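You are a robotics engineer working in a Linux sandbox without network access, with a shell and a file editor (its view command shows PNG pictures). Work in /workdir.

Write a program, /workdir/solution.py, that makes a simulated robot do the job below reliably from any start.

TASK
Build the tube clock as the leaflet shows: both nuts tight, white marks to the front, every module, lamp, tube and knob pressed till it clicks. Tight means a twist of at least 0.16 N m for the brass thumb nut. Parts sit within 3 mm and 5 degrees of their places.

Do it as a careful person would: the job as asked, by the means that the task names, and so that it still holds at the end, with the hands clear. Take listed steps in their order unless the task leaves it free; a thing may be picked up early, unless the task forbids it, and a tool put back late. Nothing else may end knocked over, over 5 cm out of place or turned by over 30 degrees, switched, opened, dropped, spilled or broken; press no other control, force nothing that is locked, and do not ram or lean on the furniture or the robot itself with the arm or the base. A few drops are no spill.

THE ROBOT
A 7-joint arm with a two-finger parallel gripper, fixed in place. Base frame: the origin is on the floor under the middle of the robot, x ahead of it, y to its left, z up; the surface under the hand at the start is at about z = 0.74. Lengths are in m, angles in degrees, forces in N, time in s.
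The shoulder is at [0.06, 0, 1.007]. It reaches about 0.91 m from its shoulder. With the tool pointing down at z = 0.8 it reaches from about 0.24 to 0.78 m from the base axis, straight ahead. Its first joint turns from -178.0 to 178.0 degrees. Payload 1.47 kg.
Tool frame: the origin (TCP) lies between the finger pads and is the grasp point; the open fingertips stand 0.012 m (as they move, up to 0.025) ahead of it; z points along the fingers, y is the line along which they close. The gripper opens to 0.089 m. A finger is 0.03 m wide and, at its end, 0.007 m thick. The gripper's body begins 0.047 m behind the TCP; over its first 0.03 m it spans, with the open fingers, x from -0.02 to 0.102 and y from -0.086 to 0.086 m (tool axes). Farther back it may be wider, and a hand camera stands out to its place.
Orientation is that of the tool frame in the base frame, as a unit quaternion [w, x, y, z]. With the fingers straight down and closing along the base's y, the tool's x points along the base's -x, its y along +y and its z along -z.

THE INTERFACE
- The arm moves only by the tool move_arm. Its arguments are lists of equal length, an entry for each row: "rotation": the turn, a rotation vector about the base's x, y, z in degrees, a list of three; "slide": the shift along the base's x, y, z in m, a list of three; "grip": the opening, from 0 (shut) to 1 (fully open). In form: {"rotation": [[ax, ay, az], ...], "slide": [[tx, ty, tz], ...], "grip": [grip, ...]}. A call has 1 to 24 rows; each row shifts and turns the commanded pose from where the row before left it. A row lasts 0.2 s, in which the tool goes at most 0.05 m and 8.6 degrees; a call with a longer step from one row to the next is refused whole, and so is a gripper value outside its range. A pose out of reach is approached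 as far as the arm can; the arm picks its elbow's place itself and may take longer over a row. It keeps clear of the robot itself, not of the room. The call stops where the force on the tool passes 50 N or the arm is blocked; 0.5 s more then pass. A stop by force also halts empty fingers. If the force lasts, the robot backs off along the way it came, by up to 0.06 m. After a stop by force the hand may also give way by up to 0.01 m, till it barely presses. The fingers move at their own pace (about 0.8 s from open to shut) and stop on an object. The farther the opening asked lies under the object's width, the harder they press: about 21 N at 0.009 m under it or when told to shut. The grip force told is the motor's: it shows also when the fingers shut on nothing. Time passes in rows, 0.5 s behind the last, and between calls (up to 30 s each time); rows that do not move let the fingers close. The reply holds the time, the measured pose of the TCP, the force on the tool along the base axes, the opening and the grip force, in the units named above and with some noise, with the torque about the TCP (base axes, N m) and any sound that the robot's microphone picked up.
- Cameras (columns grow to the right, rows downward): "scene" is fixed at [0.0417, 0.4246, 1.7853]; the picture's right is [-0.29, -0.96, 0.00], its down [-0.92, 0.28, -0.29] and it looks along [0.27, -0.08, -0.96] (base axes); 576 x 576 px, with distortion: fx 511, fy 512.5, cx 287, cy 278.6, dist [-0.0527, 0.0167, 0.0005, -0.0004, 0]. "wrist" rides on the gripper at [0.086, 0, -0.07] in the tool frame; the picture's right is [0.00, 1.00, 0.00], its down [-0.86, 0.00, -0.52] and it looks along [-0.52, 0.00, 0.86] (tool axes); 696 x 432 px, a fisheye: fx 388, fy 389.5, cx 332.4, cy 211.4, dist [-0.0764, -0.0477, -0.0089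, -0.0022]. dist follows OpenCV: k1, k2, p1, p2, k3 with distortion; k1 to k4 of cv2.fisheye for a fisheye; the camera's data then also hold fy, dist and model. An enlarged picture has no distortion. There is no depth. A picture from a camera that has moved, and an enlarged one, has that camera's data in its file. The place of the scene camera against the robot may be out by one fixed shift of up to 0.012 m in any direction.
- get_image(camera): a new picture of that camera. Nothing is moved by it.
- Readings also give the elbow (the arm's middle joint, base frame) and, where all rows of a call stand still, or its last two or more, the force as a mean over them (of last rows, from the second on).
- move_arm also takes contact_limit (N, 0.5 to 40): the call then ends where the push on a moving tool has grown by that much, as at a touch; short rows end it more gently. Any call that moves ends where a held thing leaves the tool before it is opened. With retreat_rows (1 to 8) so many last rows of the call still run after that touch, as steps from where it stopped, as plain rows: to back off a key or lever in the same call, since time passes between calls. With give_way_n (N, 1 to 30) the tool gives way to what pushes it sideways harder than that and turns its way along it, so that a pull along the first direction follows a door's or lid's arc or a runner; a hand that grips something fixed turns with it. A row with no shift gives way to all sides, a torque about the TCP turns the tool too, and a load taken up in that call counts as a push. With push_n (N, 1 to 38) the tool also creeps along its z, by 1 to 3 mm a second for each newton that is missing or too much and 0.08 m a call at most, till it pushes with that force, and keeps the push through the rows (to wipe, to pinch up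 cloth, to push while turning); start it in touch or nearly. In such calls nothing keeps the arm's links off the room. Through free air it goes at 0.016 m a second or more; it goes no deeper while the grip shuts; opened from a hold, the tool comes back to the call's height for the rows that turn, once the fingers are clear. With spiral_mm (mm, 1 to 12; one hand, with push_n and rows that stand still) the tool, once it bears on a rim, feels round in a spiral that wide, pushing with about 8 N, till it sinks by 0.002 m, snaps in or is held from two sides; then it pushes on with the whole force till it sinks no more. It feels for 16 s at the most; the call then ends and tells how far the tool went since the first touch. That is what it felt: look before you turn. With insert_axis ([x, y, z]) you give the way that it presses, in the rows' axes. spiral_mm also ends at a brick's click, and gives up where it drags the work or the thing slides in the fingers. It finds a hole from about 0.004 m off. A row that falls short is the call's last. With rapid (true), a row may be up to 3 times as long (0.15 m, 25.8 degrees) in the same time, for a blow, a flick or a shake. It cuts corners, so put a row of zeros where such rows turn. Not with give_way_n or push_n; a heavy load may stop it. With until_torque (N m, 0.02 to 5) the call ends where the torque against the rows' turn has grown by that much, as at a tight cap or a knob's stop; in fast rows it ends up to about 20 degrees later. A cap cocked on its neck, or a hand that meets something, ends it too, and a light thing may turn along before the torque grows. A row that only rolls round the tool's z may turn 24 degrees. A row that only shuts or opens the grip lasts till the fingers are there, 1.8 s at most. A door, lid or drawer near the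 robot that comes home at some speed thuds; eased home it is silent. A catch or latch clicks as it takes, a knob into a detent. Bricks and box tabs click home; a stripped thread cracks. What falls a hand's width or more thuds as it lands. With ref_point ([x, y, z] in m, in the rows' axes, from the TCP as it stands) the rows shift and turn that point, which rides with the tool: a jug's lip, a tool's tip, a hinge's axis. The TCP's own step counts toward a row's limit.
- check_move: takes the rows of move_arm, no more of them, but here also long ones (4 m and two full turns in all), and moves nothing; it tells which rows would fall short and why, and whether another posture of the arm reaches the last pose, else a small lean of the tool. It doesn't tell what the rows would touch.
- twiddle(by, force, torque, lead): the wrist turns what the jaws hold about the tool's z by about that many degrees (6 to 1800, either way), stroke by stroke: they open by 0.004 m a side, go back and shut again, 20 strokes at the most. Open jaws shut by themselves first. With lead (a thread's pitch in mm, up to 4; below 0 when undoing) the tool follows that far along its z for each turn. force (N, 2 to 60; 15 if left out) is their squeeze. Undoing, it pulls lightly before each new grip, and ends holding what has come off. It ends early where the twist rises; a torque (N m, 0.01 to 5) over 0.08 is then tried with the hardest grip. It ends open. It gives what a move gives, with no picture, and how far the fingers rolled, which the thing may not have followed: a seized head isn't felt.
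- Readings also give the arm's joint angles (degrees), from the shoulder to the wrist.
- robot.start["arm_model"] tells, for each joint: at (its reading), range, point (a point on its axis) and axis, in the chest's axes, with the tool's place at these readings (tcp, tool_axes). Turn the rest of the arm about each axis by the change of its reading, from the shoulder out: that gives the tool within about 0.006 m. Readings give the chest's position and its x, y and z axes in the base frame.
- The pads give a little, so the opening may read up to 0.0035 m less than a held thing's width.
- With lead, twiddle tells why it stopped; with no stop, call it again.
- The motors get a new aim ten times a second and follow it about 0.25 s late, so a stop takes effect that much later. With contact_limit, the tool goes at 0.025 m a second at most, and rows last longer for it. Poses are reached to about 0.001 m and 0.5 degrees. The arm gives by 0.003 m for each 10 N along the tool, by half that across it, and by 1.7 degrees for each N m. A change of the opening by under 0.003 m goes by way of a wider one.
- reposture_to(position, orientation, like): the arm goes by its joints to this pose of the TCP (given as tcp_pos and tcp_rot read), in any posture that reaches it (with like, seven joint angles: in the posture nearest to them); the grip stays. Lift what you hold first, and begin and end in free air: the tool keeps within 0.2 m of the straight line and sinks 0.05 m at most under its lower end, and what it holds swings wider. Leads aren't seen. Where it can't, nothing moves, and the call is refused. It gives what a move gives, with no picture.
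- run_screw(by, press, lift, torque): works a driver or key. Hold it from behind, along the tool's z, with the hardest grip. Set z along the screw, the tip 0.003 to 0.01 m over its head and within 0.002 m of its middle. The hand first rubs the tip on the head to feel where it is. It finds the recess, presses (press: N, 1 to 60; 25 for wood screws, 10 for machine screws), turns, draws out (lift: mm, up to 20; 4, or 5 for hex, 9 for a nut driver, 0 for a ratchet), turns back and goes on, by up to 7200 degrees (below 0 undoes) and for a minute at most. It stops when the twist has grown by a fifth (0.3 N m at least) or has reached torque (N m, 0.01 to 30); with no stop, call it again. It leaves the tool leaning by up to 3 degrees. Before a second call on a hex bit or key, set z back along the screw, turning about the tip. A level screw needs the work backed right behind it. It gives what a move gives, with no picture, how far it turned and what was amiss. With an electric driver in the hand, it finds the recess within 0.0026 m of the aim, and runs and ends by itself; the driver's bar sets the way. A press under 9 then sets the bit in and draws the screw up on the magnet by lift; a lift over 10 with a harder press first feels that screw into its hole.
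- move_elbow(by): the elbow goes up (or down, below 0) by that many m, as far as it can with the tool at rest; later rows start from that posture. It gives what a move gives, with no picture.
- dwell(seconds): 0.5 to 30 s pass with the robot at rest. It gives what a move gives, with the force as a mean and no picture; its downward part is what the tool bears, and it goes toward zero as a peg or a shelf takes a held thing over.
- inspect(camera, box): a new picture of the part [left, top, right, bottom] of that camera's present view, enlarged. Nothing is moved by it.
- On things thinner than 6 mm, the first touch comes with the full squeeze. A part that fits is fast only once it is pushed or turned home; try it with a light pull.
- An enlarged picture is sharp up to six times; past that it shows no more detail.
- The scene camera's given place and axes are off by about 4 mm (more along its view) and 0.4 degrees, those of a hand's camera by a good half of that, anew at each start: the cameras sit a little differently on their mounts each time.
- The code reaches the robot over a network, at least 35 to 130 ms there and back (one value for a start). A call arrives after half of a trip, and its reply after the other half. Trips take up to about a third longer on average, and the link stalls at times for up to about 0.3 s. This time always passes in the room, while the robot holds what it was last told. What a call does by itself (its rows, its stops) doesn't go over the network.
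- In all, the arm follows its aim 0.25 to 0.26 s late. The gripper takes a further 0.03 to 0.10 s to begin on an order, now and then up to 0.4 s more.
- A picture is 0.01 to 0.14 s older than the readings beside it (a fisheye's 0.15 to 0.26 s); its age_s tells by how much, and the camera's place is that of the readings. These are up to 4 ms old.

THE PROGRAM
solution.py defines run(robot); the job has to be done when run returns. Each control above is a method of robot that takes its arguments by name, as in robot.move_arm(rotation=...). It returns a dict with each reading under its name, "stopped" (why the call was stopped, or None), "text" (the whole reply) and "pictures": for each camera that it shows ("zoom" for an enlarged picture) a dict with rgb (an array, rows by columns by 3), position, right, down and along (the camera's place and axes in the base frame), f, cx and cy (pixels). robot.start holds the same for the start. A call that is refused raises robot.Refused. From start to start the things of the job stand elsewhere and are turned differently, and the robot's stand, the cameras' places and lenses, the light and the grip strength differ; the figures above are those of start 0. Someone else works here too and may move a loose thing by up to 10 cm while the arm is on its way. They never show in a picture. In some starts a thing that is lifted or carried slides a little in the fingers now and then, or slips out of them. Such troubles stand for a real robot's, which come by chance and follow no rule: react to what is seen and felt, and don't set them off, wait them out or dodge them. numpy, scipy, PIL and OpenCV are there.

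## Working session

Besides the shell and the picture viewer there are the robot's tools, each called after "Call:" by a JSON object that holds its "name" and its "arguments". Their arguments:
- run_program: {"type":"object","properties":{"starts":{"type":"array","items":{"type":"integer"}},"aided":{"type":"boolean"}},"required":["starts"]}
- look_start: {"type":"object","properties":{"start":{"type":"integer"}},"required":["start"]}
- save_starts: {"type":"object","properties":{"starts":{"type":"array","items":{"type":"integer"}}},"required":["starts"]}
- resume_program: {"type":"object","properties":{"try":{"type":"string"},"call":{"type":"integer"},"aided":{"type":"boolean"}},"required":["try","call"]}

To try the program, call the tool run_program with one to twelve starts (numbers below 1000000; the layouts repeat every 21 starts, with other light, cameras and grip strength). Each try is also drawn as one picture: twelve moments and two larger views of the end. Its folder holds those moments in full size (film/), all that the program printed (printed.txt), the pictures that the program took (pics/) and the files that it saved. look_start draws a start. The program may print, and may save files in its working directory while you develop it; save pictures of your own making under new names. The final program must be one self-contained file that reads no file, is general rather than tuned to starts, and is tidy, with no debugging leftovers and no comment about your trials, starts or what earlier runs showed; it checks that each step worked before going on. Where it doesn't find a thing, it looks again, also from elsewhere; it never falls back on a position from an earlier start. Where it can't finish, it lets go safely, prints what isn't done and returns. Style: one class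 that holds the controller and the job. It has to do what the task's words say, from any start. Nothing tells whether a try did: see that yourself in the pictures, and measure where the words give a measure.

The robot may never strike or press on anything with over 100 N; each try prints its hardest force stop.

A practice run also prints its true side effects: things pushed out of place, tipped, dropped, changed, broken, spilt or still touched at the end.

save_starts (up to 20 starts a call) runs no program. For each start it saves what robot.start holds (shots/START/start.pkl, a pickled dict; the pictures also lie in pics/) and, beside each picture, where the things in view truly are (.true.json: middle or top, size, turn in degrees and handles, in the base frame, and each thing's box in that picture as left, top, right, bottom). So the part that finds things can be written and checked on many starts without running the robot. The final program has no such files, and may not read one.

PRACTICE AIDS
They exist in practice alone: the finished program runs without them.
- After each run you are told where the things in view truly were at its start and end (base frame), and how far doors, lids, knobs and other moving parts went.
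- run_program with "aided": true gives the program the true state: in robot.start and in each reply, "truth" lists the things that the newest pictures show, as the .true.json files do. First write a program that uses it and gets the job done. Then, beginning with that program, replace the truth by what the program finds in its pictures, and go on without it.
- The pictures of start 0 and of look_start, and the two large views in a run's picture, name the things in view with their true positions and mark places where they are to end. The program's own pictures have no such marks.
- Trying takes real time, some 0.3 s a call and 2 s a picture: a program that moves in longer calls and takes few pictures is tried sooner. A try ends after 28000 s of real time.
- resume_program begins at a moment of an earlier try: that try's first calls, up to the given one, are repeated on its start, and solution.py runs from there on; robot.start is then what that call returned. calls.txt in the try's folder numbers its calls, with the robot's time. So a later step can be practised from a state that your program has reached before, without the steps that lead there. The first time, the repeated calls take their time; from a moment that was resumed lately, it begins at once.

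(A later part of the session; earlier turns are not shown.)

```bash
cd /workdir; cat src/p2_parts.py src/p2b_hand.py
```

```text
# ---------------------------------------------------------------------------
# The kit. Its frame has the origin on the mat under the middle of the socket
# row, x to the clock's right and y to its back. A part's frame has the origin
# at its foot and -y to its front.
# ---------------------------------------------------------------------------
def keyed(r, flat):
    """The outline of a tube's plug or socket: round at the back, flat at the front."""
    a, x = np.radians(np.arange(0, 181, 36)), r - flat * np.tan(np.radians(18))
    return np.vstack([r * np.c_[np.cos(a), np.sin(a)], [[-x, -flat], [x, -flat]]])


def bulb(r, low, shoulder, top):
    return lathe((r, low), *[(r * np.cos(a), shoulder + (top - shoulder) * np.sin(a))
                             for a in np.radians([0, 20, 40, 60, 80])])


def mark(r, width, low, high):
    return solid(prism(oblong(width, 0.6, y=0.3 - r), low, high), "white")


def module(colour, plug, *solids):
    return shape([solid(prism(oblong(44, 28), 7, 8.6), colour),
                  solid(prism(oblong(plug, 6, taper=1.8), 0, 7), "black", "none"), *solids])


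def rod(r, start, end, z):
    return apply(shift(z=z) @ turn(Y, 90), lathe((r, start), (r, end)))


def rests_of(form, middle):
    """The ways in which a shape can lie on a plane: poses with its middle over the origin."""
    hull, rests = ConvexHull(form.corners), []
    for corners, plane in zip(hull.points[hull.simplices], hull.equations):
        shares = np.linalg.solve((corners - middle).T, plane[:3])
        T = shift(z=-plane[:3] @ middle - plane[3]) @ swing(plane[:3], -Z) @ pose(-middle)
        if shares.min() > -1e-3 * shares.max() and all(angle_between(T[2, :3], R[2, :3]) > 5 for R in rests):
            rests.append(T)
    return np.array(rests)


def pinch(across, start, end, cost=0.0, closing=None):
    """A hold along a line from start to end, whose two sides lie 'across' away from it."""
    closing = unit(across if closing is None else closing)
    return Record(across=across, ends=np.array([start, end], float), cost=cost, closing=closing, width=2 * across @ closing)


def part(form, colours, grips, is_round=False, keyed=False, clicks=False):
    """colours are those to look for; grips are the pinches that hold it."""
    middle = (form.corners.min(0) + form.corners.max(0)) / 2 * Z
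    weight = form.skin[:, 2].mean() * Z
    probes = [form.skin[form.skin[:, 6] == index] for index in range(len(form.solids))]
    probes = [p[np.linspace(0, len(p) - 1, 10 + 170 * len(p) // len(form.skin)).astype(int)] for p in probes]
    return Record(**vars(form), colours=colours, grips=grips, is_round=is_round, keyed=keyed, clicks=clicks, middle=middle,
                  marked=is_round and keyed, size=np.ptp(form.corners, axis=0), rests=rests_of(form, weight), probes=np.vstack(probes),
                  rims=form.edges[(np.arange(300) * 0.618034 % 1 * len(form.edges)).astype(int)])


TUBE_X, LAMP_X, STUD_X, SHAFT_X = (-114, -78, -18, 18, 78, 114), (-48, 48), (-152, 152), (-138, 138)
CARD_GRIPS = [pinch(14 * Y, (-22, 0, 7.8), (22, 0, 7.8), 3.5), pinch(22 * X, (0, -14, 7.8), (0, 14, 7.8), 4)]
PARTS = {
    "fascia": part(shape([solid(prism(oblong(332, 44), 0, 4), "brass")],
                         [(r, x, z, up) for r, row in ((14.05, TUBE_X), (7.5, LAMP_X), (3.45, STUD_X)) for x in row
                          for z, up in ((4, 1), (0, -1))], 2.0),
                   ["brass"], [pinch(22 * Y, (-14, 0, 2), (14, 0, 2), 2.5 * abs(lean), Y + lean * Z) for lean in (0, -0.2, 0.2)]),
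    "red module": part(module("red", 28, solid(prism(oblong(19.7, 17.75), 8.6, 22.6), "black", "outline"),
                              solid(prism(oblong(11.7, 18), 8.6, 22.8), "yellow", "top"),
                              solid(prism(circle(3.7, -16, 4.4), 8.6, 19.7), "blue", "outline"),
                              solid(prism(oblong(6, 8.5, 16.3, -3.5), 8.6, 10.6), "black", "none")),
                       ["red"], [pinch(10 * Y, 8.6 * Z, 22.6 * Z), *CARD_GRIPS], keyed=True, clicks=True),
    "blue module": part(module("blue", 21, solid(lathe((11.35, 8.6), (11.35, 16.6)), "black", "outline"),
                               solid(lathe((10, 16.6), (10, 17.6)), "steel", "top"),
                               solid(prism(oblong(6.5, 9.9, 16.2), 8.6, 10.6), "black", "outline")),
                        ["blue"], [*[pinch(apply(turn(Z, yaw), 11.35 * Y), 8.6 * Z, 16.6 * Z, abs(yaw) / 200)
                                     for yaw in (0, 30, -30, 60, -60)], *CARD_GRIPS], keyed=True, clicks=True),
    "yellow module": part(module("yellow", 17, solid(prism(oblong(24, 16), 8.6, 18.4), "white", "outline"),
                                 solid(rod(4.5, -21, 21, 16)), solid(rod(5.2, 12, 19, 16), "orange", "outline")),
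                          ["yellow"], [pinch(8 * Y, 8.6 * Z, 18.4 * Z), *CARD_GRIPS], keyed=True, clicks=True),
    "tube": part(shape([solid(lathe((12.95, 8.3), (12.95, 21.7))), solid(bulb(12.65, 21.7, 63.8, 75.1), "glass", "outline"),
                        solid(prism(keyed(7, 4.1), 0, 8.3), "black", "none"), mark(13.25, 4.1, 13.2, 20.8),
                        *[solid(lathe((10.55, z - 0.5), (10.55, z)), "mica", "top") for z in (26, 61)]]),
                 ["black", "glass"], [pinch(12.7 * Y, 22 * Z, 62 * Z), pinch(37.5 * Z, (-3, 0, 37.5), (3, 0, 37.5), 0.5)],
                 is_round=True, keyed=True, clicks=True),
    "lamp": part(shape([solid(lathe((6.25, 8), (6.25, 21.2))), solid(bulb(6.05, 21.2, 55.8, 62.2), "glass", "outline"),
                        solid(lathe((2.8, 0), (2.8, 8)), "black", "none"), mark(6.35, 3.1, 12.4, 19.9),
                        *[solid(lathe((2.5, z - 1.55), (2.5, z + 1.55)), "orange", "outline") for z in (35.4, 50.5)]]),
                 ["orange"], [pinch(6.15 * Y, 22 * Z, 55 * Z)], is_round=True, keyed=True, clicks=True),
    "nut": part(shape([solid(lathe((12, 6.5), (12, 16)), "brass"), solid(lathe((7, 0), (7, 6.5)), "brass")],
                      [(3, 0, 16, 1), (3, 0, 0, -1)]),
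                ["brass"], [pinch(12 * Y, 6.5 * Z, 16 * Z)], is_round=True),
    "knob": part(shape([solid(lathe((11.2, 0), (11.2, 15.5), (10, 17.3)), "cream")], [(7.5, 0, 17.3, 1), (3.2, 0, 0, -1)]),
                 ["cream"], [pinch(11.1 * Y, 0 * Z, 15.5 * Z)], is_round=True, clicks=True),
    "spacer": part(shape([solid(lathe((6.8, 0), (6.8, 14)), "brass")], [(3.9, 0, 14, 1), (3.9, 0, 0, -1)]),
                   ["brass"], [pinch(6.8 * Y, 0 * Z, 14 * Z)], is_round=True),
}
REVERSIBLE = ("spacer", "fascia")
BOARD = shape([solid(prism(keyed(11.6, 8.5) + (x, 0), 24, 36), "white", "top") for x in TUBE_X]
              + [solid(prism(oblong(11.5, 9.7, x), 24, 36), "white", "top") for x in LAMP_X]
              + [solid(prism(oblong(span, 13, x, 60, 3.9), 24, 32.9), colour, "top")
                 for span, x, colour in ((39.2, -72.7, "red"), (31.8, 0, "blue"), (27.7, 72.9, "yellow"))], step=1.5)
MAT = oblong(860, 340, y=8)
TABLE = -12.0
MAT_SLAB = solid(prism(MAT, TABLE, 0), "mat", "none")


def fixture(outline, top, colour, low=0.0):
    return solid(prism(outline, low, top), colour, "none")


FIXTURES = shape([
    MAT_SLAB,
    fixture(oblong(346, 127, y=28), 22, "walnut"), fixture(oblong(336, 115, y=28), 24, "pcb", 22), *BOARD.solids,
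    *[fixture(oblong(30, 10, 163 * side, y), 8, "wood") for side in (-1, 1) for y in (-39.5, 95.5)],
    *[fixture(oblong(10, 34, 177.5 * side, y), 8, "wood") for side in (-1, 1) for y in (-27, 83)],
    *[fixture(circle(3, x, sides=12), 47.5, "steel", 24) for x in STUD_X],
    *[fixture(circle(3, x, 60, 12), 45, "steel", 24) for x in SHAFT_X],
    *[fixture(oblong(12.5, 12.5, x, 60), 31, "steel", 24) for x in SHAFT_X],
    *[fixture(oblong(156, 24, x, 18), 12, "black") for x in (-315, 315)],
    *[fixture(oblong(17, 17, x, -57), 12, "black") for x in (-375, 375)],
    fixture(oblong(42, 17, -255, 108), 12, "black"), fixture(oblong(17, 35, -345, 108), 12, "black"),
    fixture(oblong(31, 17, 255, 108), 12, "black"),
    *[fixture(oblong(8, 56, x, -110), 14, "wood") for x in (-135, 135)],
    *[fixture(circle(2.2, x, -107, 8), 8, "wood") for x in (-310, -250, 250, 310)]], step=2.5)

# Where the parts belong on the clock, in the leaflet's order.
SEATS = {
    "red module": [shift(-72.7, 60, 26)], "blue module": [shift(0, 60, 26)], "yellow module": [shift(72.9, 60, 26)],
    "spacer": [shift(x, 0, 24) for x in STUD_X], "fascia": [shift(0, 0, 38)], "nut": [shift(x, 0, 42) for x in STUD_X],
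    "lamp": [shift(x, 0, 28) for x in LAMP_X], "tube": [shift(x, 0, 27.5) for x in TUBE_X],
    "knob": [shift(x, 60, 36) for x in SHAFT_X]}
# The holes, slots and rests on the mat in which a part stands upright.
HOLDERS = {
    "red module": [shift(-255, 108, 5)], "blue module": [shift(-345, 108, 5) @ turn(Z, 90)],
    "yellow module": [shift(255, 108, 5)], "fascia": [shift(0, -110, 14)],
    "lamp": [shift(x, -57, 4) for x in (-375, 375)],
    "tube": [shift(x, 18, 3.5) for x in (-380, -315, -250, 250, 315, 380)]}


# ---------------------------------------------------------------------------
# The hand, in the tool frame.
# ---------------------------------------------------------------------------
WIDEST = 88.5
PAD = np.array([[-15.5, -40], [15.5, -40], [15.5, -2], [13.5, 0], [-13.5, 0], [-15.5, -2]])


def finger_reach(width):
    """How far the fingertips stand ahead of the TCP."""
    return np.sqrt(55 ** 2 - (width / 2 - 10) ** 2) - 30


def block(x, y, z):
    return np.array(list(itertools.product(x, y, z)), float)


def finger(width):
    """The corners of a finger's pad, its holder and its links."""
    y, tip = width / 2, finger_reach(width)
    links = [(y + 2, tip - 42), (y + 6, tip - 33), (y + 21, tip - 35), (y + 36, tip - 55),
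             (54 + 0.39 * width, -38 - 0.3 * width), (54 + 0.39 * width, -95), (0, -60)]
    return [np.array([(x, y + out, tip + z) for x, z in PAD for out in (0, 6.5)]),
            block((-8, 8), (y + 6, y + 13), (tip - 45, tip - 8)),
            np.array([(x, y, z) for y, z in links for x in (-15, 15)])]


@functools.cache
def fingers(narrow, wide):
    """The room that the fingers sweep between two openings."""
    swept = [np.vstack(pair) * (1, side, 1) for pair in zip(finger(narrow), finger(wide)) for side in (-1, 1)]
    return shape([solid(corners) for corners in swept], step=6)


PALM = shape([solid(np.vstack([block((-26, 26), (-53, 53), [-44]), block((-40, 40), (-53, 53), (-130, -150))])),
              solid(block((30, 113), (-17, 17), (-60, -104))), solid(block((-62, -30), (-19, 19), (-75, -138))),
              solid(prism(circle(45, sides=8), -230, -150))], step=5.5)


@functools.cache
def hand_points(narrow, wide):
    forms = fingers(narrow, wide), PALM
    points = np.vstack([points[:, :3] for form in forms for points in (form.corners, form.edges, form.skin)])
    outer = (points[:, 2] > -80) | (length(points[:, :2]) > 40)
    return points[outer & ((points[:, 2] > -125) | (np.arange(len(points)) % 4 == 0))]
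```

```bash
cd /workdir; cat src/p5_plan.py
```

```text
# ---------------------------------------------------------------------------
# Reach and grasps.
# ---------------------------------------------------------------------------
def posture(tools, shoulder):
    """For tool poses (z up), with the elbow high: the end joints' angles, how stretched the arm is, and if it is at ease."""
    def corner(a, b, across):
        return np.degrees(np.arccos(np.clip((a ** 2 + b ** 2 - across ** 2) / (2 * a * b), -1, 1)))

    def around(axis, a, b):
        return np.degrees(np.arctan2(np.sum(np.cross(a, b) * axis, axis=-1), np.sum(a * b, axis=-1)))

    upper_arm, forearm, bend, offset, hand = 297.7, 351.1, 12.75, 76.0, 246.8
    ahead = tools[..., :3, 2]
    flange = tools[..., :3, 3] - hand * ahead - shoulder
    outward = unit(flange * (1, 1, 0))
    for _ in range(5):
        wrist = flange - offset * outward
        span, radial = length(wrist), unit(wrist * (1, 1, 0))
        slope = np.radians(angle_between(wrist, Z) + corner(span, forearm, upper_arm) + bend)[..., None]
        along = radial * np.sin(slope) + Z * np.cos(slope)
        outward = unit(along - ahead * np.sum(along * ahead, axis=-1, keepdims=True))
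    roll, pitch = around(along, np.cross(Z, radial), np.cross(along, ahead)), angle_between(along, ahead)
    last = around(ahead, outward, tools[..., :3, 0])
    at_ease = ((span > 230) & (span < 640) & (length(wrist[..., :2]) > 150) & (np.abs(roll) < 115)
               & (pitch > 14) & (pitch < 140) & (np.abs(last) < 160))
    return Record(first=heading(wrist), last=last, stretch=np.maximum(span - 625, 0), at_ease=at_ease)


def lean_of(tools):
    return angle_between(tools[..., :3, 2], -Z)


@functools.cache
def grasps_of(kind, index):
    """The tool poses, in a part's frame, that hold it by one of its pinches, and how poor each hold is."""
    part = PARTS[kind]
    grip = part.grips[index]
    reach, span = finger_reach(grip.width), length(grip.ends[1] - grip.ends[0])
    endwise = abs(grip.closing[2]) > 0.9
    side = unit(np.cross(grip.closing, -X if endwise else -Z))
    facing = pose(axes=np.array([side, grip.closing, np.cross(side, grip.closing)]).T)
    facings = facing @ turn(Y, np.arange(-180, 180, 7.5))
    anchors = np.linspace(*grip.ends, 5) if span > 8 else grip.ends.mean(0, keepdims=True)
    pads = [(-across, 0, depth - reach) for across in (0, -6, 6, -12, 12) for depth in (1, 2.2, 3.5, 5, 7, 9.5)]
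    grasps = (pose(anchors)[:, None, None] @ facings[:, None] @ pose(pads)).reshape(-1, 4, 4)
    lines = apply(inv(grasps), dots(*grip.ends, span / 20)[None] + np.array([grip.across, -grip.across])[:, None, None])
    x, depth = lines[..., 0], reach - lines[..., 2]
    touch = np.clip(np.min([15.5 - np.abs(x), depth, 39 - depth], axis=0) / 3.5, 0, 1)
    hold = np.minimum(touch.mean(2).min(0) * span / min(span, 24), 1)
    off_centre = np.abs(np.sum(x * touch, axis=(0, 2))) / (touch.sum(axis=(0, 2)) + 1e-6)
    cost = 3 * (1 - hold) + 0.04 * off_centre + 0.004 * depth.max(axis=(0, 2)) + grip.cost
    keep, jaws = hold > 0.22, fingers(round(grip.width) + 7, round(grip.width) + 14)
    points = np.vstack([part.probes[:, :3], part.rims[:, :3]])
    for some in np.array_split(np.flatnonzero(keep), 30):
        local = apply(inv(grasps[some]), points)
        keep[some] = ~np.any([inside(body, local, margin).any(1)
                              for form, margin in ((PALM, 4), (jaws, 2.5)) for body in form.solids], axis=0)
    if endwise or not part.is_round:
        return (grasps[keep] @ turn(Z, [0, 180])[:, None]).reshape(-1, 4, 4), np.tile(cost[keep], 2)
    spins = np.arange(0, 360, 15)
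    on_edges = (kind == "tube") & (spins % 30 == 0)  # A tube has twelve sides, and keeps its turn best between two flats.
    return (turn(Z, spins)[:, None] @ grasps[keep]).reshape(-1, 4, 4), np.add.outer(0.9 * on_edges, cost[keep]).ravel()


def roll_of(part, T):
    """The turn about its axis that makes the flats of a lying round part stand upright."""
    return turn(Z, (heading(T[2, :2]) + 15) * (part.is_round and 6 < tilt_of(T) < 174))


def strain_of(tools, shoulder, most_lean):
    """How awkward tool poses are for taking or leaving a part; infinite where they won't do."""
    lean, strain = lean_of(tools), np.full(tools.shape[:-2], np.inf)
    fair = (lean <= most_lean) & (np.abs(tools[..., 2, 1]) < 0.3)
    low, high = posture(tools[fair], shoulder), posture(moved(tools[fair], 45 * Z), shoulder)
    strain[fair] = np.where(low.at_ease & high.at_ease, lean[fair] / 40 + (lean[fair] / 50) ** 2
                            + 2 * np.abs(tools[fair][:, 2, 1]) + 0.25 * (low.last / 150) ** 2 + high.stretch / 12, np.inf)
    return strain


def way_out(tool):
    """The direction nearest to upward in which the open fingers slide off a part."""
    return unit(Z - tool[..., :3, 1] * tool[..., 2:3, 1])


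def crowding_of(tools, relief, width, gap):
    """How close the hand comes to the relief, opening from a width by a gap on each side; infinite if it touches."""
    points = hand_points(round(width), min(round(width + 2 * gap), WIDEST))
    room = headroom(relief, points[points[:, 2] > finger_reach(width + 2 * gap) - 3], tools)
    for rise in (0, 25):
        free = room > 0.8
        room[free] = np.minimum(room[free], headroom(relief, points, moved(tools[free], rise * way_out(tools[free]))))
    return np.where(room > 0.8, 0.4 * np.maximum(3 - room, 0), np.inf)


def cheapest(costs, best, count):
    """Yields batches of flat indices by rising cost, as long as they may beat the best so far."""
    order = np.argsort(costs, axis=None)[:np.isfinite(costs).sum()]
    for start in range(0, len(order), count):
        if costs.flat[order[start]] < best.cost - 0.05:
            yield order[start:start + count]


def best_move(kind, T, targets, costs, relief, shoulder, most_lean):
    """The best grasp for taking a part from the pose T to any of the targets, or None."""
    best = Record(cost=np.inf)
    for index, grip in enumerate(PARTS[kind].grips):
        grasps, own = grasps_of(kind, index)
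        own = own + strain_of(T @ grasps, shoulder, 56)
        if most_lean < 5:
            own[length(grasps[:, :2, 3]) > 0.5] = np.inf
        if kind == "lamp" and len(targets) == 1:  # Its socket has no key, so the camera has to see its mark.
            own += np.clip(np.abs(wrap(heading(grasps[:, :3, 0]) + 90)) - 30, 0, 45) ** 2 / 400
        for gap, extra in ((6.5, 0), (3.5, 0.5)):
            for chosen in cheapest(own + extra + costs.min(), best, 400):
                taking = own[chosen] + extra + crowding_of(T @ grasps[chosen], relief, grip.width, gap)
                lean = angle_between(-targets[:, None, 2, :3], grasps[chosen, :3, 2])
                both = np.where(lean <= most_lean, taking + costs[:, None], np.inf)
                for pairs in itertools.islice(cheapest(both + lean / 40 + (lean / 50) ** 2, best, 500), 12):
                    t, g = np.unravel_index(pairs, both.shape)
                    tools = targets[t] @ grasps[chosen[g]]
                    cost = both[t, g] + strain_of(tools, shoulder, most_lean)
                    cost[cost < best.cost] += crowding_of(tools[cost < best.cost], relief, grip.width, gap)
                    k = np.argmin(cost)
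                    if cost[k] < best.cost:
                        vars(best).update(cost=cost[k], grip=grip, gap=gap, grasp=grasps[chosen[g[k]]], target=targets[t[k]])
    return best if np.isfinite(best.cost) else None


def free_spots(relief, shoulder, radius):
    """A few places on the mat with that much room around them, in easy reach; the roomiest first."""
    room = cv2.distanceTransform(np.uint8(relief == 0), cv2.DIST_L2, 5)
    open_air = cv2.distanceTransform(np.uint8(relief < 30), cv2.DIST_L2, 5)
    merit = np.minimum(room, radius + 25) + np.minimum(open_air, 100) / 3 - np.abs(length(CELLS - shoulder[:2]) - 470) / 12
    merit[room < min(radius + 4, 0.9 * room.max())] = -np.inf
    spots = []
    while len(spots) < 3 and np.isfinite(merit.max()):
        spots.append(np.r_[CELLS[np.unravel_index(np.argmax(merit), merit.shape)], 0.0])
        merit[length(CELLS - spots[-1][:2]) < 90] = -np.inf
    return spots


def is_screened(point, eyes, relief):
    """Whether the relief stands between a point and each of the eyes."""
    rays = point + unit(eyes - point)[..., None, :] * np.arange(20, 180, 4)[:, None]
    return np.any(rays[..., 2] < height_under(relief, rays), axis=-1)


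def viewpoint(point, distance, side, tilt, relief, shoulder):
    """The tool pose nearest to the wished one that is in reach and in free air, and from which the point shows."""
    turned, tilted, farther, rolled = np.array(list(itertools.product(
        (0, 15, -15, 30, -30, 50, -50, 75, -75, 110, -110, 150, -150), (0, -8, 8, -18, 18), (1, 1.25, 1.6), (0, 30, -30, 65, -65)))).T
    cameras = pose(point) @ turn(Z, side + turned) @ turn(Y, tilt + tilted) @ pose(np.outer(distance * farther, Z))
    tools = cameras @ turn(Z, rolled - 90) @ DOWN @ turn(X, -5) @ inv(MOUNT)
    cost = (np.abs(turned) / 20 + np.abs(tilted) / 8 + 5 * farther + np.abs(rolled) / 40
            + 4 * is_screened(point, cameras[:, :3, 3], relief))
    arm, room = posture(tools, shoulder), widened(relief, 12)
    for k in np.argsort(cost + arm.stretch / 8):
        if arm.at_ease[k] and headroom(room, hand_points(round(WIDEST), round(WIDEST)), tools[k]) > 22:
            return tools[k]
    return None


def line(start, goal, step, roll=0.0):
    """Poses from just after the start to the goal, a row apart. The tool rolls by about the given angle."""
    lean, way = swing(start[:3, 2], goal[:3, 2]), (goal - start)[:3, 3]
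    roll += wrap(turn_of(inv(lean @ start) @ goal)[2] - roll)
    shares = np.linspace(0, 1, int(max(length(way) / step, (length(turn_of(lean)) + abs(roll)) / 8.2)) + 2)[1:]
    return pose(start[:3, 3] + np.outer(shares, way), (turn(turn_of(lean), shares) @ start @ turn(Z, roll * shares))[:, :3, :3])


def route(start, goal, last_joint, shoulder):
    """Poses from the start to the goal along which the arm stays at ease and its last joint within range."""
    def leg(a, b, last):
        here, there = posture(a, shoulder), posture(b, shoulder)
        return line(a, b, 45, there.last - (last + wrap(here.last - last)) - wrap(there.first - here.first))

    path = leg(start, goal, last_joint)
    if not posture(path, shoulder).at_ease[2:-2].all():
        middle = (start + goal)[:3, 3] / 2 - shoulder
        middle[:2] *= np.clip(length(middle[:2]), 380, 580) / length(middle[:2])
        last = np.clip((last_joint + posture(goal, shoulder).last) / 2, -140, 140)
        via = pose(shoulder + middle) @ turn(Z, heading(middle) - last) @ DOWN
        path = [*leg(start, via, last_joint), *leg(via, goal, last)]
    return np.array([start, *path])
```

```bash
cd /workdir; sed -n 1,340p src/p6_job.py
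```

```text
# ---------------------------------------------------------------------------
# The controller and the job. Poses are in the kit's frame unless noted.
# ---------------------------------------------------------------------------
PATIENCE = 5000
MOST_LEAN = {"nut": 1, "fascia": 8, "knob": 16, "red module": 35, "blue module": 35, "yellow module": 35}


class Trouble(Exception):
    """A step didn't work out."""


class ClockBuilder:
    def __init__(self, robot):
        self.robot, self.reply = robot, robot.start
        self.rng = np.random.default_rng(0)
        self.wrist = robot.start["pictures"]["wrist"]
        self.kit, self.eye, self.mat = np.eye(4), np.eye(4), None
        self.aim, self.opening = self.tool(), WIDEST
        self.held, self.clicked = None, False
        self.things, self.bare, self.gap_made = [], None, False
        self.clutter = np.maximum(clutter_of(FLOOR > TABLE), 50)

    # ----- The arm -----------------------------------------------------------

    def tool(self):
        w, x, y, z = self.reply["tcp_rot"]
        return inv(self.kit) @ pose(1000 * np.array(self.reply["tcp_pos"]), Rotation.from_quat([x, y, z, w]).as_matrix())

    def width(self):
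        return 1000 * self.reply["width"]

    def shoulder(self):
        return apply(inv(self.kit), 1000 * np.array(self.reply["chest position"]) + 60 * X)

    def inward(self, point):
        return heading(self.shoulder() - point)

    def shift_frame(self, kit):
        self.aim, self.kit = inv(kit) @ self.kit @ self.aim, kit

    def call(self, control, **arguments):
        """Runs a control, keeps track of the commanded pose, and notices a click or the loss of a part."""
        try:
            self.reply = getattr(self.robot, control)(**arguments)
        except self.robot.Refused as refusal:
            self.aim = self.tool()
            raise Trouble(f"a move was refused ({refusal})")
        self.clicked |= "snap" in str(self.reply.get("heard"))
        tool = self.tool()
        miss = np.r_[tool[:3, 3] - self.aim[:3, 3], turn_of(tool @ inv(self.aim))]
        share = 1 if self.reply["stopped"] or "push_n" in arguments or length(miss) > 5 else 0.2
        self.aim = pose(self.aim[:3, 3] + share * miss[:3], (turn(miss[3:], share) @ self.aim)[:3, :3])
        if self.held and abs(self.width() + 1 - self.held.grip.width) > 4:
            raise Trouble(f"the {self.held.kind} has slipped")
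        return not self.reply["stopped"] and not any(name.startswith("out of reach") for name in self.reply)

    def follow(self, path, **options):
        """Moves the tool through the poses; tells whether it got through without a stop."""
        for start in range(0, len(path), 24):
            poses = self.kit @ np.array([self.aim, *path[start:start + 24]])
            self.aim = inv(self.kit) @ poses[-1]
            if not self.call("move_arm", rotation=turn_of(poses[1:] @ inv(poses[:-1])).tolist(),
                             slide=(np.diff(poses[:, :3, 3], axis=0) / 1000).tolist(),
                             grip=[self.opening / WIDEST] * (len(poses) - 1), **options):
                return False
        return True

    def move(self, goal, step=25, rest=0, **options):
        return self.follow([*line(self.aim, goal, step), *[goal] * rest], **options)

    def grip(self, opening):
        self.opening = min(opening, WIDEST)
        self.follow([self.aim])

    def squeeze(self, width):
        """Closes the fingers on something that wide, lightly at first."""
        self.grip(width - 1)
        self.grip(0)

    def raise_elbow(self):
        """Undoes the elbow's drift to the side; if the shoulder has swung too far round, by the arm's joints."""
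        joints = self.reply["joint angles"]
        if abs(joints[2]) > 82:
            self.move(moved(self.aim, max(0, 230 - self.aim[2, 3]) * Z), rest=2)
            arm = posture(self.aim, self.shoulder())
            with contextlib.suppress(Trouble):
                self.call("reposture_to", position=self.reply["tcp_pos"], orientation=self.reply["tcp_rot"],
                          like=[wrap(arm.first + heading(self.kit[:3, 0])), 0, 0, joints[3], 0, 60, float(arm.last)])
        elif abs(joints[2]) > 40:
            self.call("move_elbow", by=0.3)

    def travel(self, goal):
        """Takes the tool to a pose: up, across in free air, and down."""
        points = hand_points(round(min(self.opening, self.width())), round(max(self.opening, self.width())))
        relief = widened(self.relief(), 12)
        if self.held:
            points = np.vstack([points, apply(inv(self.held.grasp), PARTS[self.held.kind].skin[::5, :3])])
        elif length((goal - self.aim)[:2, 3]) > 60:
            relief = np.maximum(relief, 66)
        for attempt in range(3):
            self.raise_elbow()
            path = route(self.aim, goal, self.reply["joint angles"][6], self.shoulder())
            cruise = np.max(path[:, 2, 3] - headroom(relief, points, path)) + 22
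            path[:, 2, 3] = np.maximum(path[:, 2, 3], cruise)
            outward = unit((path[:, :3, 3] - self.shoulder()) * (1, 1, 0))
            path = moved(path, -outward * np.maximum(posture(path, self.shoulder()).stretch - 12, 0)[:, None])
            up, down = line(self.aim, path[0], 35), line(path[-1], goal, 25)
            if self.follow([*up, *path, *down, goal, goal]) and length((self.tool() - goal)[:3, 3]) < 5:
                return
        raise Trouble("the arm didn't get to its place")

    # ----- Looking -----------------------------------------------------------

    def relief(self, without=None):
        """Everything that the hand has to keep clear of."""
        return np.maximum(self.ground(without), self.clutter)

    def ground(self, without=None):
        """Everything that a part may rest on."""
        ground = BARE_KIT
        for form, T in self.known(without):
            ground = with_solids(ground, form.solids, T)
        return ground

    def known(self, without=None):
        return [(PARTS[thing.kind], thing.T) for thing in self.things if thing is not without]

    def others(self, without=None):
        return [(FIXTURES, np.eye(4)), *self.known(without)]

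    def look(self, point, size, without=None):
        """An enlarged picture of the place around a point, size mm wide, from where the hand is."""
        tool, frame = self.tool(), np.array(self.wrist["rgb"].shape[1::-1])
        ahead = apply(inv(tool @ MOUNT), point)
        half = np.clip(self.wrist["f"] * size / length(ahead) / 2, 36, frame[1] / 2 - 1)
        pixel = np.clip(cv2.fisheye.projectPoints(ahead[None, None], *lens_of(self.wrist))[0].ravel(), half, frame - half)
        box = [int(pixel[k] + side * int(half)) for side in (-1, 1) for k in (0, 1)]
        picture = self.robot.inspect(camera="wrist", box=box)["pictures"]["zoom"]
        view = Record(image=cv2.GaussianBlur(np.float32(picture["rgb"]), (0, 0), 1), f=picture["f"],
                      centre=np.array([picture["cx"], picture["cy"]]), distance=length(ahead), told=camera_of(picture),
                      mount=self.kit @ tool @ MOUNT, hand=[(fingers(round(self.width()), round(self.width())), tool)])
        view.camera = corrected(view, self.kit, self.eye)
        self.mat = mat_colour(view) if self.mat is None else self.mat
        draw_maps(view, self.mat)
        cover(view, self.known(without))
        return view

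    def view(self, point, size, distance, side, tilt, without=None):
        """Looks at a point from as near as can be to the wished distance, side and tilt from the vertical."""
        tool = viewpoint(np.asarray(point, float), distance, side, tilt, self.relief(without), self.shoulder())
        if tool is None:
            raise Trouble("a place is out of the camera's reach")
        self.opening = WIDEST
        self.travel(tool)
        return self.look(point, size, without)

    def locate_clock(self):
        """Finds the mat from afar, then the board from close by, which also calibrates the hand camera."""
        picture = self.robot.start["pictures"]["scene"]
        for attempt in range(3):
            self.shift_frame(find_mat(picture))
            middle, self.mat = np.array([0, 25, 30.0]), None
            views = [self.view(middle, 360, 380, self.inward(middle) + 30 - 40 * attempt, 30)]
            self.shift_frame(self.kit @ find_board(views[0]))
            for x, distance, side, tilt in ((-60, 190, 70, 46), (60, 200, 150, 22), (-60, 270, -140, 30),
                                            (60, 190, -75, 46), (0, 200, -35, 22)):
                views.append(self.view(middle + x * X, 160, distance, self.inward(middle) + side, tilt))
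            kit, eye = calibrate(views, self.kit)
            if edge_support(views, BOARD, np.eye(4)) > 0.72 - 0.08 * attempt:
                self.shift_frame(kit)
                self.eye = eye
                return
            self.travel(moved(self.aim, (150 - 300 * attempt, -100, 150)))
            picture = self.robot.get_image(camera="scene")["pictures"]["scene"]
        raise Trouble("the clock wasn't found")

    def survey(self, turned=0):
        """Looks over the whole mat and its surroundings, and finds all loose parts anew."""
        spots = [np.array([x, y * flip, 0.0]) + 28 * Y for x, flip in ((-385, 1), (-130, -1), (130, 1), (385, -1))
                 for y in (-103, 103)]
        views = [self.view(spot, 300, 370, self.inward(spot) + side + turned, 30 - abs(turned) / 4)
                 for side, order in ((-30, spots), (30, spots[::-1])) for spot in order]
        self.things = [thing for thing in self.things if thing.done]
        if self.bare is None:
            self.bare = bare_table(views)
            self.note_clutter()
        self.take_stock(views)

    def note_clutter(self):
        self.clutter = clutter_of(self.bare | (widened(self.ground(), 4) > widened(FLOOR, 4)))

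    def missing(self, kind):
        return len(SEATS[kind]) - sum(thing.kind == kind for thing in self.things)

    def is_vacant(self, kind, T):
        middle = middle_of(PARTS[kind], T)
        return all(length(middle_of(PARTS[thing.kind], thing.T) - middle) > 11 + 9 * (thing.kind == kind)
                   for thing in self.things if "fascia" not in (kind, thing.kind) or kind == thing.kind)

    def add(self, find, views):
        self.things.append(find)
        for view in views:
            cover(view, self.known())

    def forget(self, thing):
        self.things = [other for other in self.things if other is not thing]

    def take_stock(self, views):
        """Adds the missing parts that the views show: first those in holders or on the clock, then all others."""
        for view in views:
            cover(view, self.known())
        for kind, part in PARTS.items():
            for T in HOLDERS.get(kind, []) + [moved(seat, 3 * Z) for seat in SEATS[kind]]:
                near = showing(views, middle_of(part, T), 0.4 * part.size.max())
                if near and self.missing(kind) and self.is_vacant(kind, T) and colour_merit(near, part, T[None]) > -0.2:
                    find = appraise(near, kind, [T], self.ground(), self.others())
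                    if find.support > SURE:
                        self.add(find, views)
        for kind in PARTS:
            while self.missing(kind) and self.seek(views, kind):
                self.note_clutter()

    def seek(self, views, kind):
        """Adds one more part of a kind, if the views show one. Doubtful finds get a closer look."""
        part, ground, doubtful = PARTS[kind], self.ground(), []
        room = (widened(widened(np.uint8(self.bare), 45), -49) > 0) | (widened(FLOOR, 24) > TABLE)
        places = itertools.zip_longest(*[likely_places(views, part, colour, ground, room) for colour in part.colours])
        for place in itertools.islice(filter(None, itertools.chain.from_iterable(places)), 8):
            near = showing(views, place.at, 0.4 * part.size.max())
            poses = hunt(near, part, place, ground, self.rng)
            find = appraise(near, kind, poses, ground, self.others()) if len(poses) else None
            if find and self.is_vacant(kind, find.T):
                if find.support > SURE:
                    self.add(find, views)
                    return True
                doubtful.append(find)
        for find in sorted(doubtful, key=lambda find: -find.support)[:3]:
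            with contextlib.suppress(Trouble):
                if find.support > 0.18 and self.examine(find) and self.is_vacant(kind, find.T):
                    self.add(find, views)
                    return True
        return False

    def examine(self, thing):
        """Looks at a loose part from close by, and from more sides till it is sure. Gives the views, if it is there."""
        kind, part, views = thing.kind, PARTS[thing.kind], []
        ground, others, find = self.ground(thing), self.others(thing), thing
        turns, sides = iter((45, -45, 115, -115, 180, 0)), []

        def wants_mark():
            return part.marked and tilt_of(find.T) < 6

        def mark_was_faced():
            return find.mark > MARKED and any(abs(wrap(heading(-find.T[:3, 1]) - side)) < 25 for side in sides)

        while len(views) < 6:
            middle, upright = middle_of(part, find.T), tilt_of(find.T) < 6
            face_it = wants_mark() and find.mark > MARKED and not mark_was_faced()
            sides.append(heading(-find.T[:3, 1]) if face_it else self.inward(middle) + next(turns))
            size = part.size.max() + (30 if upright else 60)
            views.append(self.view(middle, size, 220 + size / 4, sides[-1], 50 if wants_mark() else 35, thing))
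            find = appraise(views, kind, [find.T, thing.T][:len(views)], ground, others)
            if find.support < 0.5 or not upright:
                place = Record(colour=part.colours[-1], at=middle)
                find = appraise(views, kind, [find.T, *hunt(views, part, place, ground, self.rng)], ground, others)
            if find.support > SURE - 0.03 * min(len(views), 3):
                vars(thing).update(vars(find))
                if mark_was_faced() if wants_mark() else tilt_of(find.T) < 6 or len(views) > 1:
                    break
            elif len(views) > 2 or (len(views) > 1 and find.support < 0.2):
                return None
        return views

    def find_again(self, kind, places):
        """Searches around the places where a part may have been lost, and then all over."""
        for place in places:
            with contextlib.suppress(Trouble):
                if any(map(self.missing, PARTS)):
                    self.take_stock([self.view(place * (1, 1, 0), 330, 380, self.inward(place) + side, tilt)
                                     for side, tilt in ((-45, 32), (0, 15), (45, 32))])
        for turned in (0, 25, -25):
            if self.missing(kind) and self.reply["clock"] < PATIENCE:
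                self.survey(turned)

    # ----- Handling ----------------------------------------------------------

    def plan(self, thing, targets, costs, most_lean):
        """The best way to take a part to one of the targets, or None."""
        spin = roll_of(PARTS[thing.kind], thing.T)
        move = best_move(thing.kind, thing.T @ spin, np.array(targets), np.array(costs, float),
                         widened(self.relief(thing), 2), self.shoulder(), most_lean)
        if move:
            vars(move).update(kind=thing.kind, mark=thing.mark, grasp=spin @ move.grasp, target=move.target @ inv(spin))
        return move

    def plan_to_seat(self, thing, seat):
        part = PARTS[thing.kind]
        if part.marked and (tilt_of(thing.T) > 6 or thing.mark < MARKED):
            return None
        spins = [0] if part.keyed else range(0, 360, 15 if part.is_round else 180)
        return self.plan(thing, [seat @ turn(Z, spin) for spin in spins], [0] * len(spins), MOST_LEAN.get(thing.kind, 23))

    def plan_to_rest(self, thing, away=0):
        """The best way to stand a part in a holder or lay it in the open, so many mm away or more, or None."""
        part, places = PARTS[thing.kind], []
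        for holder in HOLDERS.get(thing.kind, []):
            if not part.keyed or headroom(self.ground(thing), part.skin[part.skin[:, 2] > 9, :3] * (1.2, 1.2, 1), holder) > 0:
                far = length((holder - thing.T)[:2, 3]) / 1000 + max(0, length(holder[:2, 3] - self.shoulder()[:2]) - 620) / 50
                places += [(holder @ turn(Z, spin), far) for spin in range(0, 360, 15 if part.is_round else 180)]
        rests = part.rests[np.unique(np.round(tilt_of(part.rests) / 4), return_index=True)[1]] if part.is_round else part.rests
        spots = free_spots(self.relief(thing), self.shoulder(), part.size.max() / 2)
        for spot, rest, yaw in itertools.product(spots, rests, range(0, 360, 15)):
            T, tilt = moved(turn(Z, yaw) @ rest @ roll_of(part, rest), spot), tilt_of(rest)
            tilt = min(tilt, 180 - tilt) if thing.kind in REVERSIBLE else tilt
            awry = abs(abs(wrap(heading(T[:3, 2]) - self.inward(spot))) - 75) / 60 * (10 < tilt < 170)
            if tilt < tilt_of(thing.T) + 35 and not (part.keyed and tilt < 10):
                places += [(moved(T, drop * Z), 1 + tilt / 20 + 12 * (tilt > 10) + awry + drop / 8)
                           for drop in ((0, 4, 8, 12) if part.size.max() < 30 else (0,))]
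        places = [(T, cost + self.rng.random() / 2) for T, cost in places if length((T - thing.T)[:2, 3]) >= away]
        return self.plan(thing, *zip(*places), 68) if places else None

    def pick(self, thing, views, move):
        """Takes hold of a part, after a last look from just above it."""
        part = PARTS[thing.kind]
        goal = thing.T @ move.grasp
        tips = apply(goal, finger_reach(move.grip.width) * Z)
        above = max(28, apply(thing.T, part.corners)[:, 2].max() + 10 - tips[2]) * way_out(goal)
        self.opening = min(move.grip.width + 2 * move.gap, WIDEST)
        self.travel(moved(goal, above))
        middle, others = middle_of(part, thing.T), self.others(thing)
        view = self.look(middle, part.size.max() + 30, thing)
        T = refine([view, *views], thing.kind, thing.T, self.ground(thing), others, (2, 1.2, 0.8, 0.5)).T
        if edge_support([view], part, T, others, 0.7) > 0.25:
            thing.T, goal = T, T @ move.grasp
        elif not is_screened(middle, view.camera[:3, 3], widened(self.relief(thing), 6)):
            self.forget(thing)
            raise Trouble(f"the {thing.kind} is no longer where it was")
        self.move(moved(goal, above - 10 * unit(above)))
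```

```bash
cd /workdir; sed -n 340,660p src/p6_job.py
```

```text
        self.move(moved(goal, above - 10 * unit(above)))
        self.move(goal, 5, contact_limit=4)
        if (self.tool() - goal)[2, 3] > 3:
            raise Trouble(f"the fingers met something on their way to the {thing.kind}")
        self.squeeze(move.grip.width)
        if abs(self.width() + 1 - move.grip.width) > 4:
            raise Trouble(f"the fingers didn't close on the {thing.kind}")
        off = inv(goal) @ self.tool()
        move.grasp = move.grasp @ nudge([off[0, 3], 0, off[2, 3], 0, turn_of(off)[1], 0])
        self.forget(thing)
        self.held, move.origin = move, thing.T

    def carried(self):
        return self.tool() @ inv(self.held.grasp)

    def check_hold(self):
        """Sees whether the held part has slid or turned between the pads."""
        part, tool, T = PARTS[self.held.kind], self.tool(), self.carried()
        view = self.look(middle_of(part, T), part.size.max() + 40)
        T = slid(view, part, T, tool @ shift(z=finger_reach(self.held.grip.width) - 6), self.others())
        if self.held.kind == "lamp" and self.held.mark > MARKED:
            T = spun(view, part, T, self.others())
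        self.held.grasp = inv(T) @ tool

    def bring(self, target):
        """Takes the held part over its target and lowers it till it touches."""
        part = PARTS[self.held.kind]
        above = 10 - min(0, headroom(widened(self.ground(), 3), part.skin[:, :3], target))
        self.travel(moved(target, above * Z) @ self.held.grasp)
        self.check_hold()
        self.move(moved(target, (above - 4) * Z) @ self.held.grasp, 8)
        self.clicked = False
        self.move(moved(target, -2 * Z) @ self.held.grasp, 4, contact_limit=3)

    def height_over(self, target):
        return (self.carried() - target)[2, 3]

    def push(self, force, path, **options):
        self.follow(path, push_n=force, insert_axis=[0, 0, -1], **options)

    def lift(self):
        """Raises the held part, from a seat with a light pull only. Tells whether it came free."""
        start, seated = self.aim, any(is_at(self.carried(), seat) for seat in SEATS[self.held.kind])
        for attempt in range(2):
            if self.move(moved(start, 16 * Z), 4, contact_limit=4 if seated else 15):
                return True
            self.move(start, 3)
        return False

    def insert(self, target, clicks):
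        """Brings the held part into its hole or onto its stud, feeling for the way where it doesn't go in."""
        def is_home():
            return self.clicked if clicks else self.height_over(target) < 1.5

        def push_on(force):
            height = np.inf
            while not is_home() and -3 < self.height_over(target) < height - 1:
                height = self.height_over(target)
                self.push(force, [self.aim] * 8)

        force, axis = 14 if clicks else 5, pose(target[:3, 3])
        sway = np.sin(np.arange(1, 17) * np.pi / 4) * (self.held.kind != "fascia")
        for attempt in range(3):
            self.bring(target)
            push_on(force if self.height_over(target) < 2.5 else 5)
            if not is_home() and self.height_over(target) > 4:
                self.push(8, [self.aim] * 3, spiral_mm=3 + attempt / 2)
            if not is_home() and self.height_over(target) > 4:
                self.push(6, axis @ turn(Z, (6 + 2.5 * attempt) * sway) @ inv(axis) @ self.aim)
            push_on(force)
            if is_home() or self.height_over(target) < 2.5 or not self.lift():
                return
        raise Trouble(f"the {self.held.kind} didn't go in")

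    def press(self, thing):
        """Presses on top of a part with shut fingers till it clicks."""
        tools = thing.T @ shift(z=PARTS[thing.kind].size[2] + finger_reach(0)) @ turn(Z, np.arange(0, 360, 15)) @ DOWN
        cost = strain_of(tools, self.shoulder(), 5) + crowding_of(moved(tools, -2 * Z), self.relief(thing), 0, 0)
        self.opening, goal = 0, tools[np.argmin(cost)]
        self.travel(moved(goal, 25 * Z))
        self.move(moved(goal, -2 * Z), 4, contact_limit=3)
        for force in (18, 26, 34):
            if not self.clicked:
                self.push(force, [self.aim] * 8)
        self.move(moved(goal, 30 * Z), 10, rest=2)

    def start_thread(self, seat):
        """Sets the held nut on its stud and turns it till it holds against a light pull."""
        seat = seat @ turn(Z, posture(seat @ self.held.grasp, self.shoulder()).last + 120)
        axis = pose(seat[:3, 3])
        for attempt in range(3):
            self.bring(seat)
            self.push(3, axis @ turn(Z, -20.0 * np.arange(1, 12)) @ inv(axis) @ self.aim)
            start = self.aim
            if not self.move(moved(start, 6 * Z), 1, contact_limit=3.5):
                self.move(start)
                return
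        raise Trouble("the nut didn't take on its thread")

    def regrip(self, seat):
        """Opens the fingers around a nut on its stud, turns the hand back and grips the nut again."""
        held, self.held = self.held, None
        self.grip(held.grip.width + 10)
        hold = pose(seat[:3, 3] + (4 + finger_reach(held.grip.width)) * Z) @ turn(Z, heading(self.aim[:3, 0])) @ DOWN
        back = -110 - posture(hold, self.shoulder()).last
        self.follow([*line(self.aim, hold, 5), *hold @ turn(Z, np.linspace(0, back, int(abs(back) / 23) + 2)[1:])])
        self.squeeze(held.grip.width)
        self.held = held

    def tighten(self, seat):
        """Runs a started nut down its stud, stroke by stroke, and turns it tight."""
        strokes = np.arange(1, 11)
        for stroke in range(16):
            self.regrip(seat)
            if not self.follow(self.aim @ pose(np.outer(strokes * 22 / 360, Z)) @ turn(Z, 22.0 * strokes), until_torque=0.1):
                for torque in (0.26, 0.21, 0.18):
                    self.regrip(seat)
                    self.follow(self.aim @ turn(Z, 2.7 * np.arange(1, 25)), until_torque=torque)
                    if "torque" in str(self.reply["stopped"]):
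                        return
        raise Trouble("the nut didn't get tight")

    def release(self, target):
        """Lets go of the held part and draws the hand away; the part is noted to be at the target or under it."""
        held, self.held = self.held, None
        drop = np.clip(gap_under(held.kind, target, self.ground()), 0, 15)
        thing = Record(kind=held.kind, T=moved(target, -drop * Z), mark=held.mark, done=False)
        self.things.append(thing)
        self.grip(held.grip.width + 2 * held.gap)
        tips = apply(self.aim, finger_reach(held.grip.width) * Z)
        rise = max(28, apply(target, PARTS[held.kind].corners)[:, 2].max() + 10 - tips[2])
        self.move(moved(self.aim, rise * way_out(self.aim)), 10, rest=2)
        return thing

    def put_down(self, target):
        if any(length((target - holder)[:3, 3]) < 2 for holder in HOLDERS.get(self.held.kind, [])):
            self.insert(target, False)
        else:
            self.bring(target)
        self.release(target)

    def rearrange(self, thing, views, away=0):
        """Puts a part where it can be taken better. Tells whether there was a way."""
        move = self.plan_to_rest(thing, away)
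        if move:
            self.pick(thing, views, move)
            if not self.lift():
                raise Trouble(f"the {thing.kind} is stuck")
            self.put_down(move.target)
        return move is not None

    def make_room(self, thing):
        """Moves away a loose part that keeps the fingers from this one. Tells whether there was one."""
        others = [other for other in self.things if not other.done and other is not thing]
        for other in sorted(others, key=lambda other: length((other.T - thing.T)[:2, 3]))[:4]:
            self.forget(other)
            helps = self.plan_to_rest(thing)
            self.things.append(other)
            if helps and (views := self.examine(other)) and self.rearrange(other, views, 140):
                return True
        return False

    def make_gap(self, thing):
        """Once only, eases aside a large low thing, like a basket, that keeps the fingers from a part. Tells if it did."""
        middle, clutter = middle_of(PARTS[thing.kind], thing.T), self.clutter
        self.clutter = widened(clutter, -20)
        helps, self.clutter = self.plan_to_rest(thing), clutter
        edge = CELLS[clutter > 0][np.argmin(length(CELLS[clutter > 0] - middle[:2]))] if helps else None
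        if not helps or self.gap_made or abs(edge[0]) < MAT[:, 0].max():
            return False
        top = apply(thing.T, PARTS[thing.kind].corners)[:, 2].max() + 8
        self.shove(np.r_[edge, top], [heading(middle[:2] - edge)], np.maximum(self.ground(), top))
        self.gap_made = True
        self.bare |= bare_table([self.view(middle, 240, 300, side, 20) for side in self.inward(middle) + np.array([-30, 30])])
        self.note_clutter()
        return True

    def dislodge(self, thing):
        """Pushes a part that can't be pinched as it lies toward the clock."""
        middle = middle_of(PARTS[thing.kind], thing.T)
        self.shove(middle, heading(middle) + np.arange(-90, 91, 15), self.ground(thing))
        self.forget(thing)
        self.find_again(thing.kind, [middle])

    def shove(self, point, sides, ground):
        """With shut fingers just over the ground, pushes what is at a point a little way. The middle side is the best."""
        side, back, roll, lean = np.array(list(itertools.product(
            sides, range(12, 60, 2), (-90, 90, 0, 180), range(-24, 25, 12)))).T
        frames = pose(point) @ turn(Z, side) @ pose(np.outer(back, X))
        tools = frames @ turn(Z, roll) @ DOWN @ turn(Y, lean) @ shift(z=-finger_reach(0))
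        tools = moved(tools, np.outer(1.5 - headroom(widened(ground, 2), fingers(0, 0).corners, tools), Z))
        cost = (strain_of(tools, self.shoulder(), 25) + np.abs(side - np.mean(sides)) / 30 + back / 10
                + np.abs(tools[:, 2, 3] - point[2]) / 20 + (roll % 180 == 0))
        cost[cost < np.inf] += crowding_of(tools[cost < np.inf], widened(self.relief(), 2), 0, 0)
        if not np.isfinite(cost.min()):
            raise Trouble("there is no room for the fingers")
        self.opening, goal, way = 0, tools[np.argmin(cost)], -frames[np.argmin(cost), :3, 0]
        self.travel(moved(goal, 25 * Z))
        self.move(moved(goal, -4 * Z), 4, contact_limit=3)
        self.move(moved(self.aim, Z))
        self.move(moved(self.aim, 25 * way), 3, contact_limit=6)
        self.follow([moved(self.aim, step - 3 * way) for step in (0 * Z, 15 * Z, 30 * Z)])

    def recover(self):
        """Gets the hand empty and free. A part that it still holds goes back to where it came from."""
        if self.held and self.width() > 3:
            self.held.grip = Record(width=self.width() + 1)
            with contextlib.suppress(Trouble):
                if self.lift():
                    self.put_down(self.held.origin)
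        self.held = None
        self.grip(max(self.opening, self.width() + 8))
        self.move(moved(self.aim, np.clip(140 - self.aim[2, 3], 0, 60) * way_out(self.aim)), 10)

    # ----- The job -----------------------------------------------------------

    def loose(self, kind):
        return [thing for thing in self.things if thing.kind == kind and not thing.done]

    def open_seats(self, kind):
        return [seat for seat in SEATS[kind]
                if not any(thing.done and thing.kind == kind and is_at(thing.T, seat) for thing in self.things)]

    def sits(self, thing):
        """Whether a part that was just put in place shows there."""
        part, others = PARTS[thing.kind], self.others(thing)
        middle = middle_of(part, thing.T)
        views = [self.look(middle, part.size.max() + 30, thing)]
        for side in (40, -40, None):
            find = refine(views, thing.kind, thing.T, self.ground(thing), others, (1.5, 1, 0.6, 0.5))
            if find.support > 0.3 and length(middle_of(part, find.T) - middle) < 2.5 and tilt_of(find.T) < 4.5:
                return True
            if side:
                views.append(self.view(middle, part.size.max() + 30, 220 + part.size.max() / 3, self.inward(middle) + side, 40, thing))
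        return False

    def mount(self, thing, views, move):
        """Takes a part to its seat and makes it fast there."""
        kind, part, seat = thing.kind, PARTS[thing.kind], move.target
        self.pick(thing, views, move)
        self.clicked = False
        free = self.lift()
        if not free and not is_at(thing.T, seat):
            raise Trouble(f"the {kind} is stuck")
        if kind == "nut":
            if free:
                self.start_thread(seat)
            self.tighten(seat)
        elif free:
            self.insert(seat, part.clicks)
        thing = self.release(seat)
        if part.clicks and not self.clicked:
            self.press(thing)
        thing.done = self.clicked or self.sits(thing)
        if not thing.done:
            self.forget(thing)
            raise Trouble(f"the {kind} doesn't sit in its place")

    def attempt(self, thing, seat=None):
        """One try at bringing a part to its seat, or nearer to that."""
        near = middle_of(PARTS[thing.kind], thing.T)
        try:
            views = self.examine(thing)
            if not views:
                self.forget(thing)
                raise Trouble(f"the {thing.kind} isn't where it was")
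            move = None if seat is None else self.plan_to_seat(thing, seat)
            if move:
                self.mount(thing, views, move)
            elif not (self.rearrange(thing, views) or self.make_gap(thing) or self.make_room(thing)):
                self.dislodge(thing)
        except Trouble as trouble:
            print(f"Trying again: {trouble}.")
            last = self.tool()[:3, 3]
            self.recover()
            self.find_again(thing.kind, [last, near] if length((last - near)[:2]) > 150 else [near])

    def tidy(self):
        """Stands up the tubes and lamps that lie about, the highest first, so that they are out of the way."""
        for attempt in range(2):
            fallen = [thing for thing in self.loose("tube") + self.loose("lamp") if tilt_of(thing.T) > 6]
            for thing in sorted(fallen, key=lambda thing: -middle_of(PARTS[thing.kind], thing.T)[2]):
                if any(thing is other for other in self.things) and self.plan_to_rest(thing):
                    self.attempt(thing)

    def install(self, kind):
        """Fills all seats of a kind, taking first what is on a seat already, then what stands upright near the arm."""
        tries = 0
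        while seats := self.open_seats(kind):
            if not self.loose(kind):
                self.find_again(kind, [])
            if not self.loose(kind) or tries == 8 or self.reply["clock"] > PATIENCE:
                raise Trouble(f"a {kind} couldn't be {'put in place' if self.loose(kind) else 'found'}")
            begun = [(thing, seat) for thing in self.loose(kind) for seat in seats if is_at(thing.T, seat)]
            nearest = min(self.loose(kind), key=lambda thing: length(thing.T[:3, 3] - self.shoulder())
                          + 400 * (tilt_of(thing.T) > 6) + 100 * tries * self.rng.random())
            self.attempt(*(begun[0] if begun else (nearest, min(seats, key=lambda seat: length((seat - nearest.T)[:2, 3])))))
            tries = tries + 1 if len(self.open_seats(kind)) == len(seats) else 0

    def build(self):
        self.locate_clock()
        self.survey()
        self.tidy()
        for kind in SEATS:
            self.install(kind)

    def run(self):
        try:
            self.build()
        except Trouble as trouble:
            print(f"Giving up: {trouble}.")
            self.recover()
        self.move(moved(self.aim, max(0, 180 - self.aim[2, 3]) * Z))
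        left = [kind for kind in SEATS if self.open_seats(kind)]
        print("Not done: " + ", ".join(left) + "." if left else "The clock is built.")


def run(robot):
    ClockBuilder(robot).run()
```

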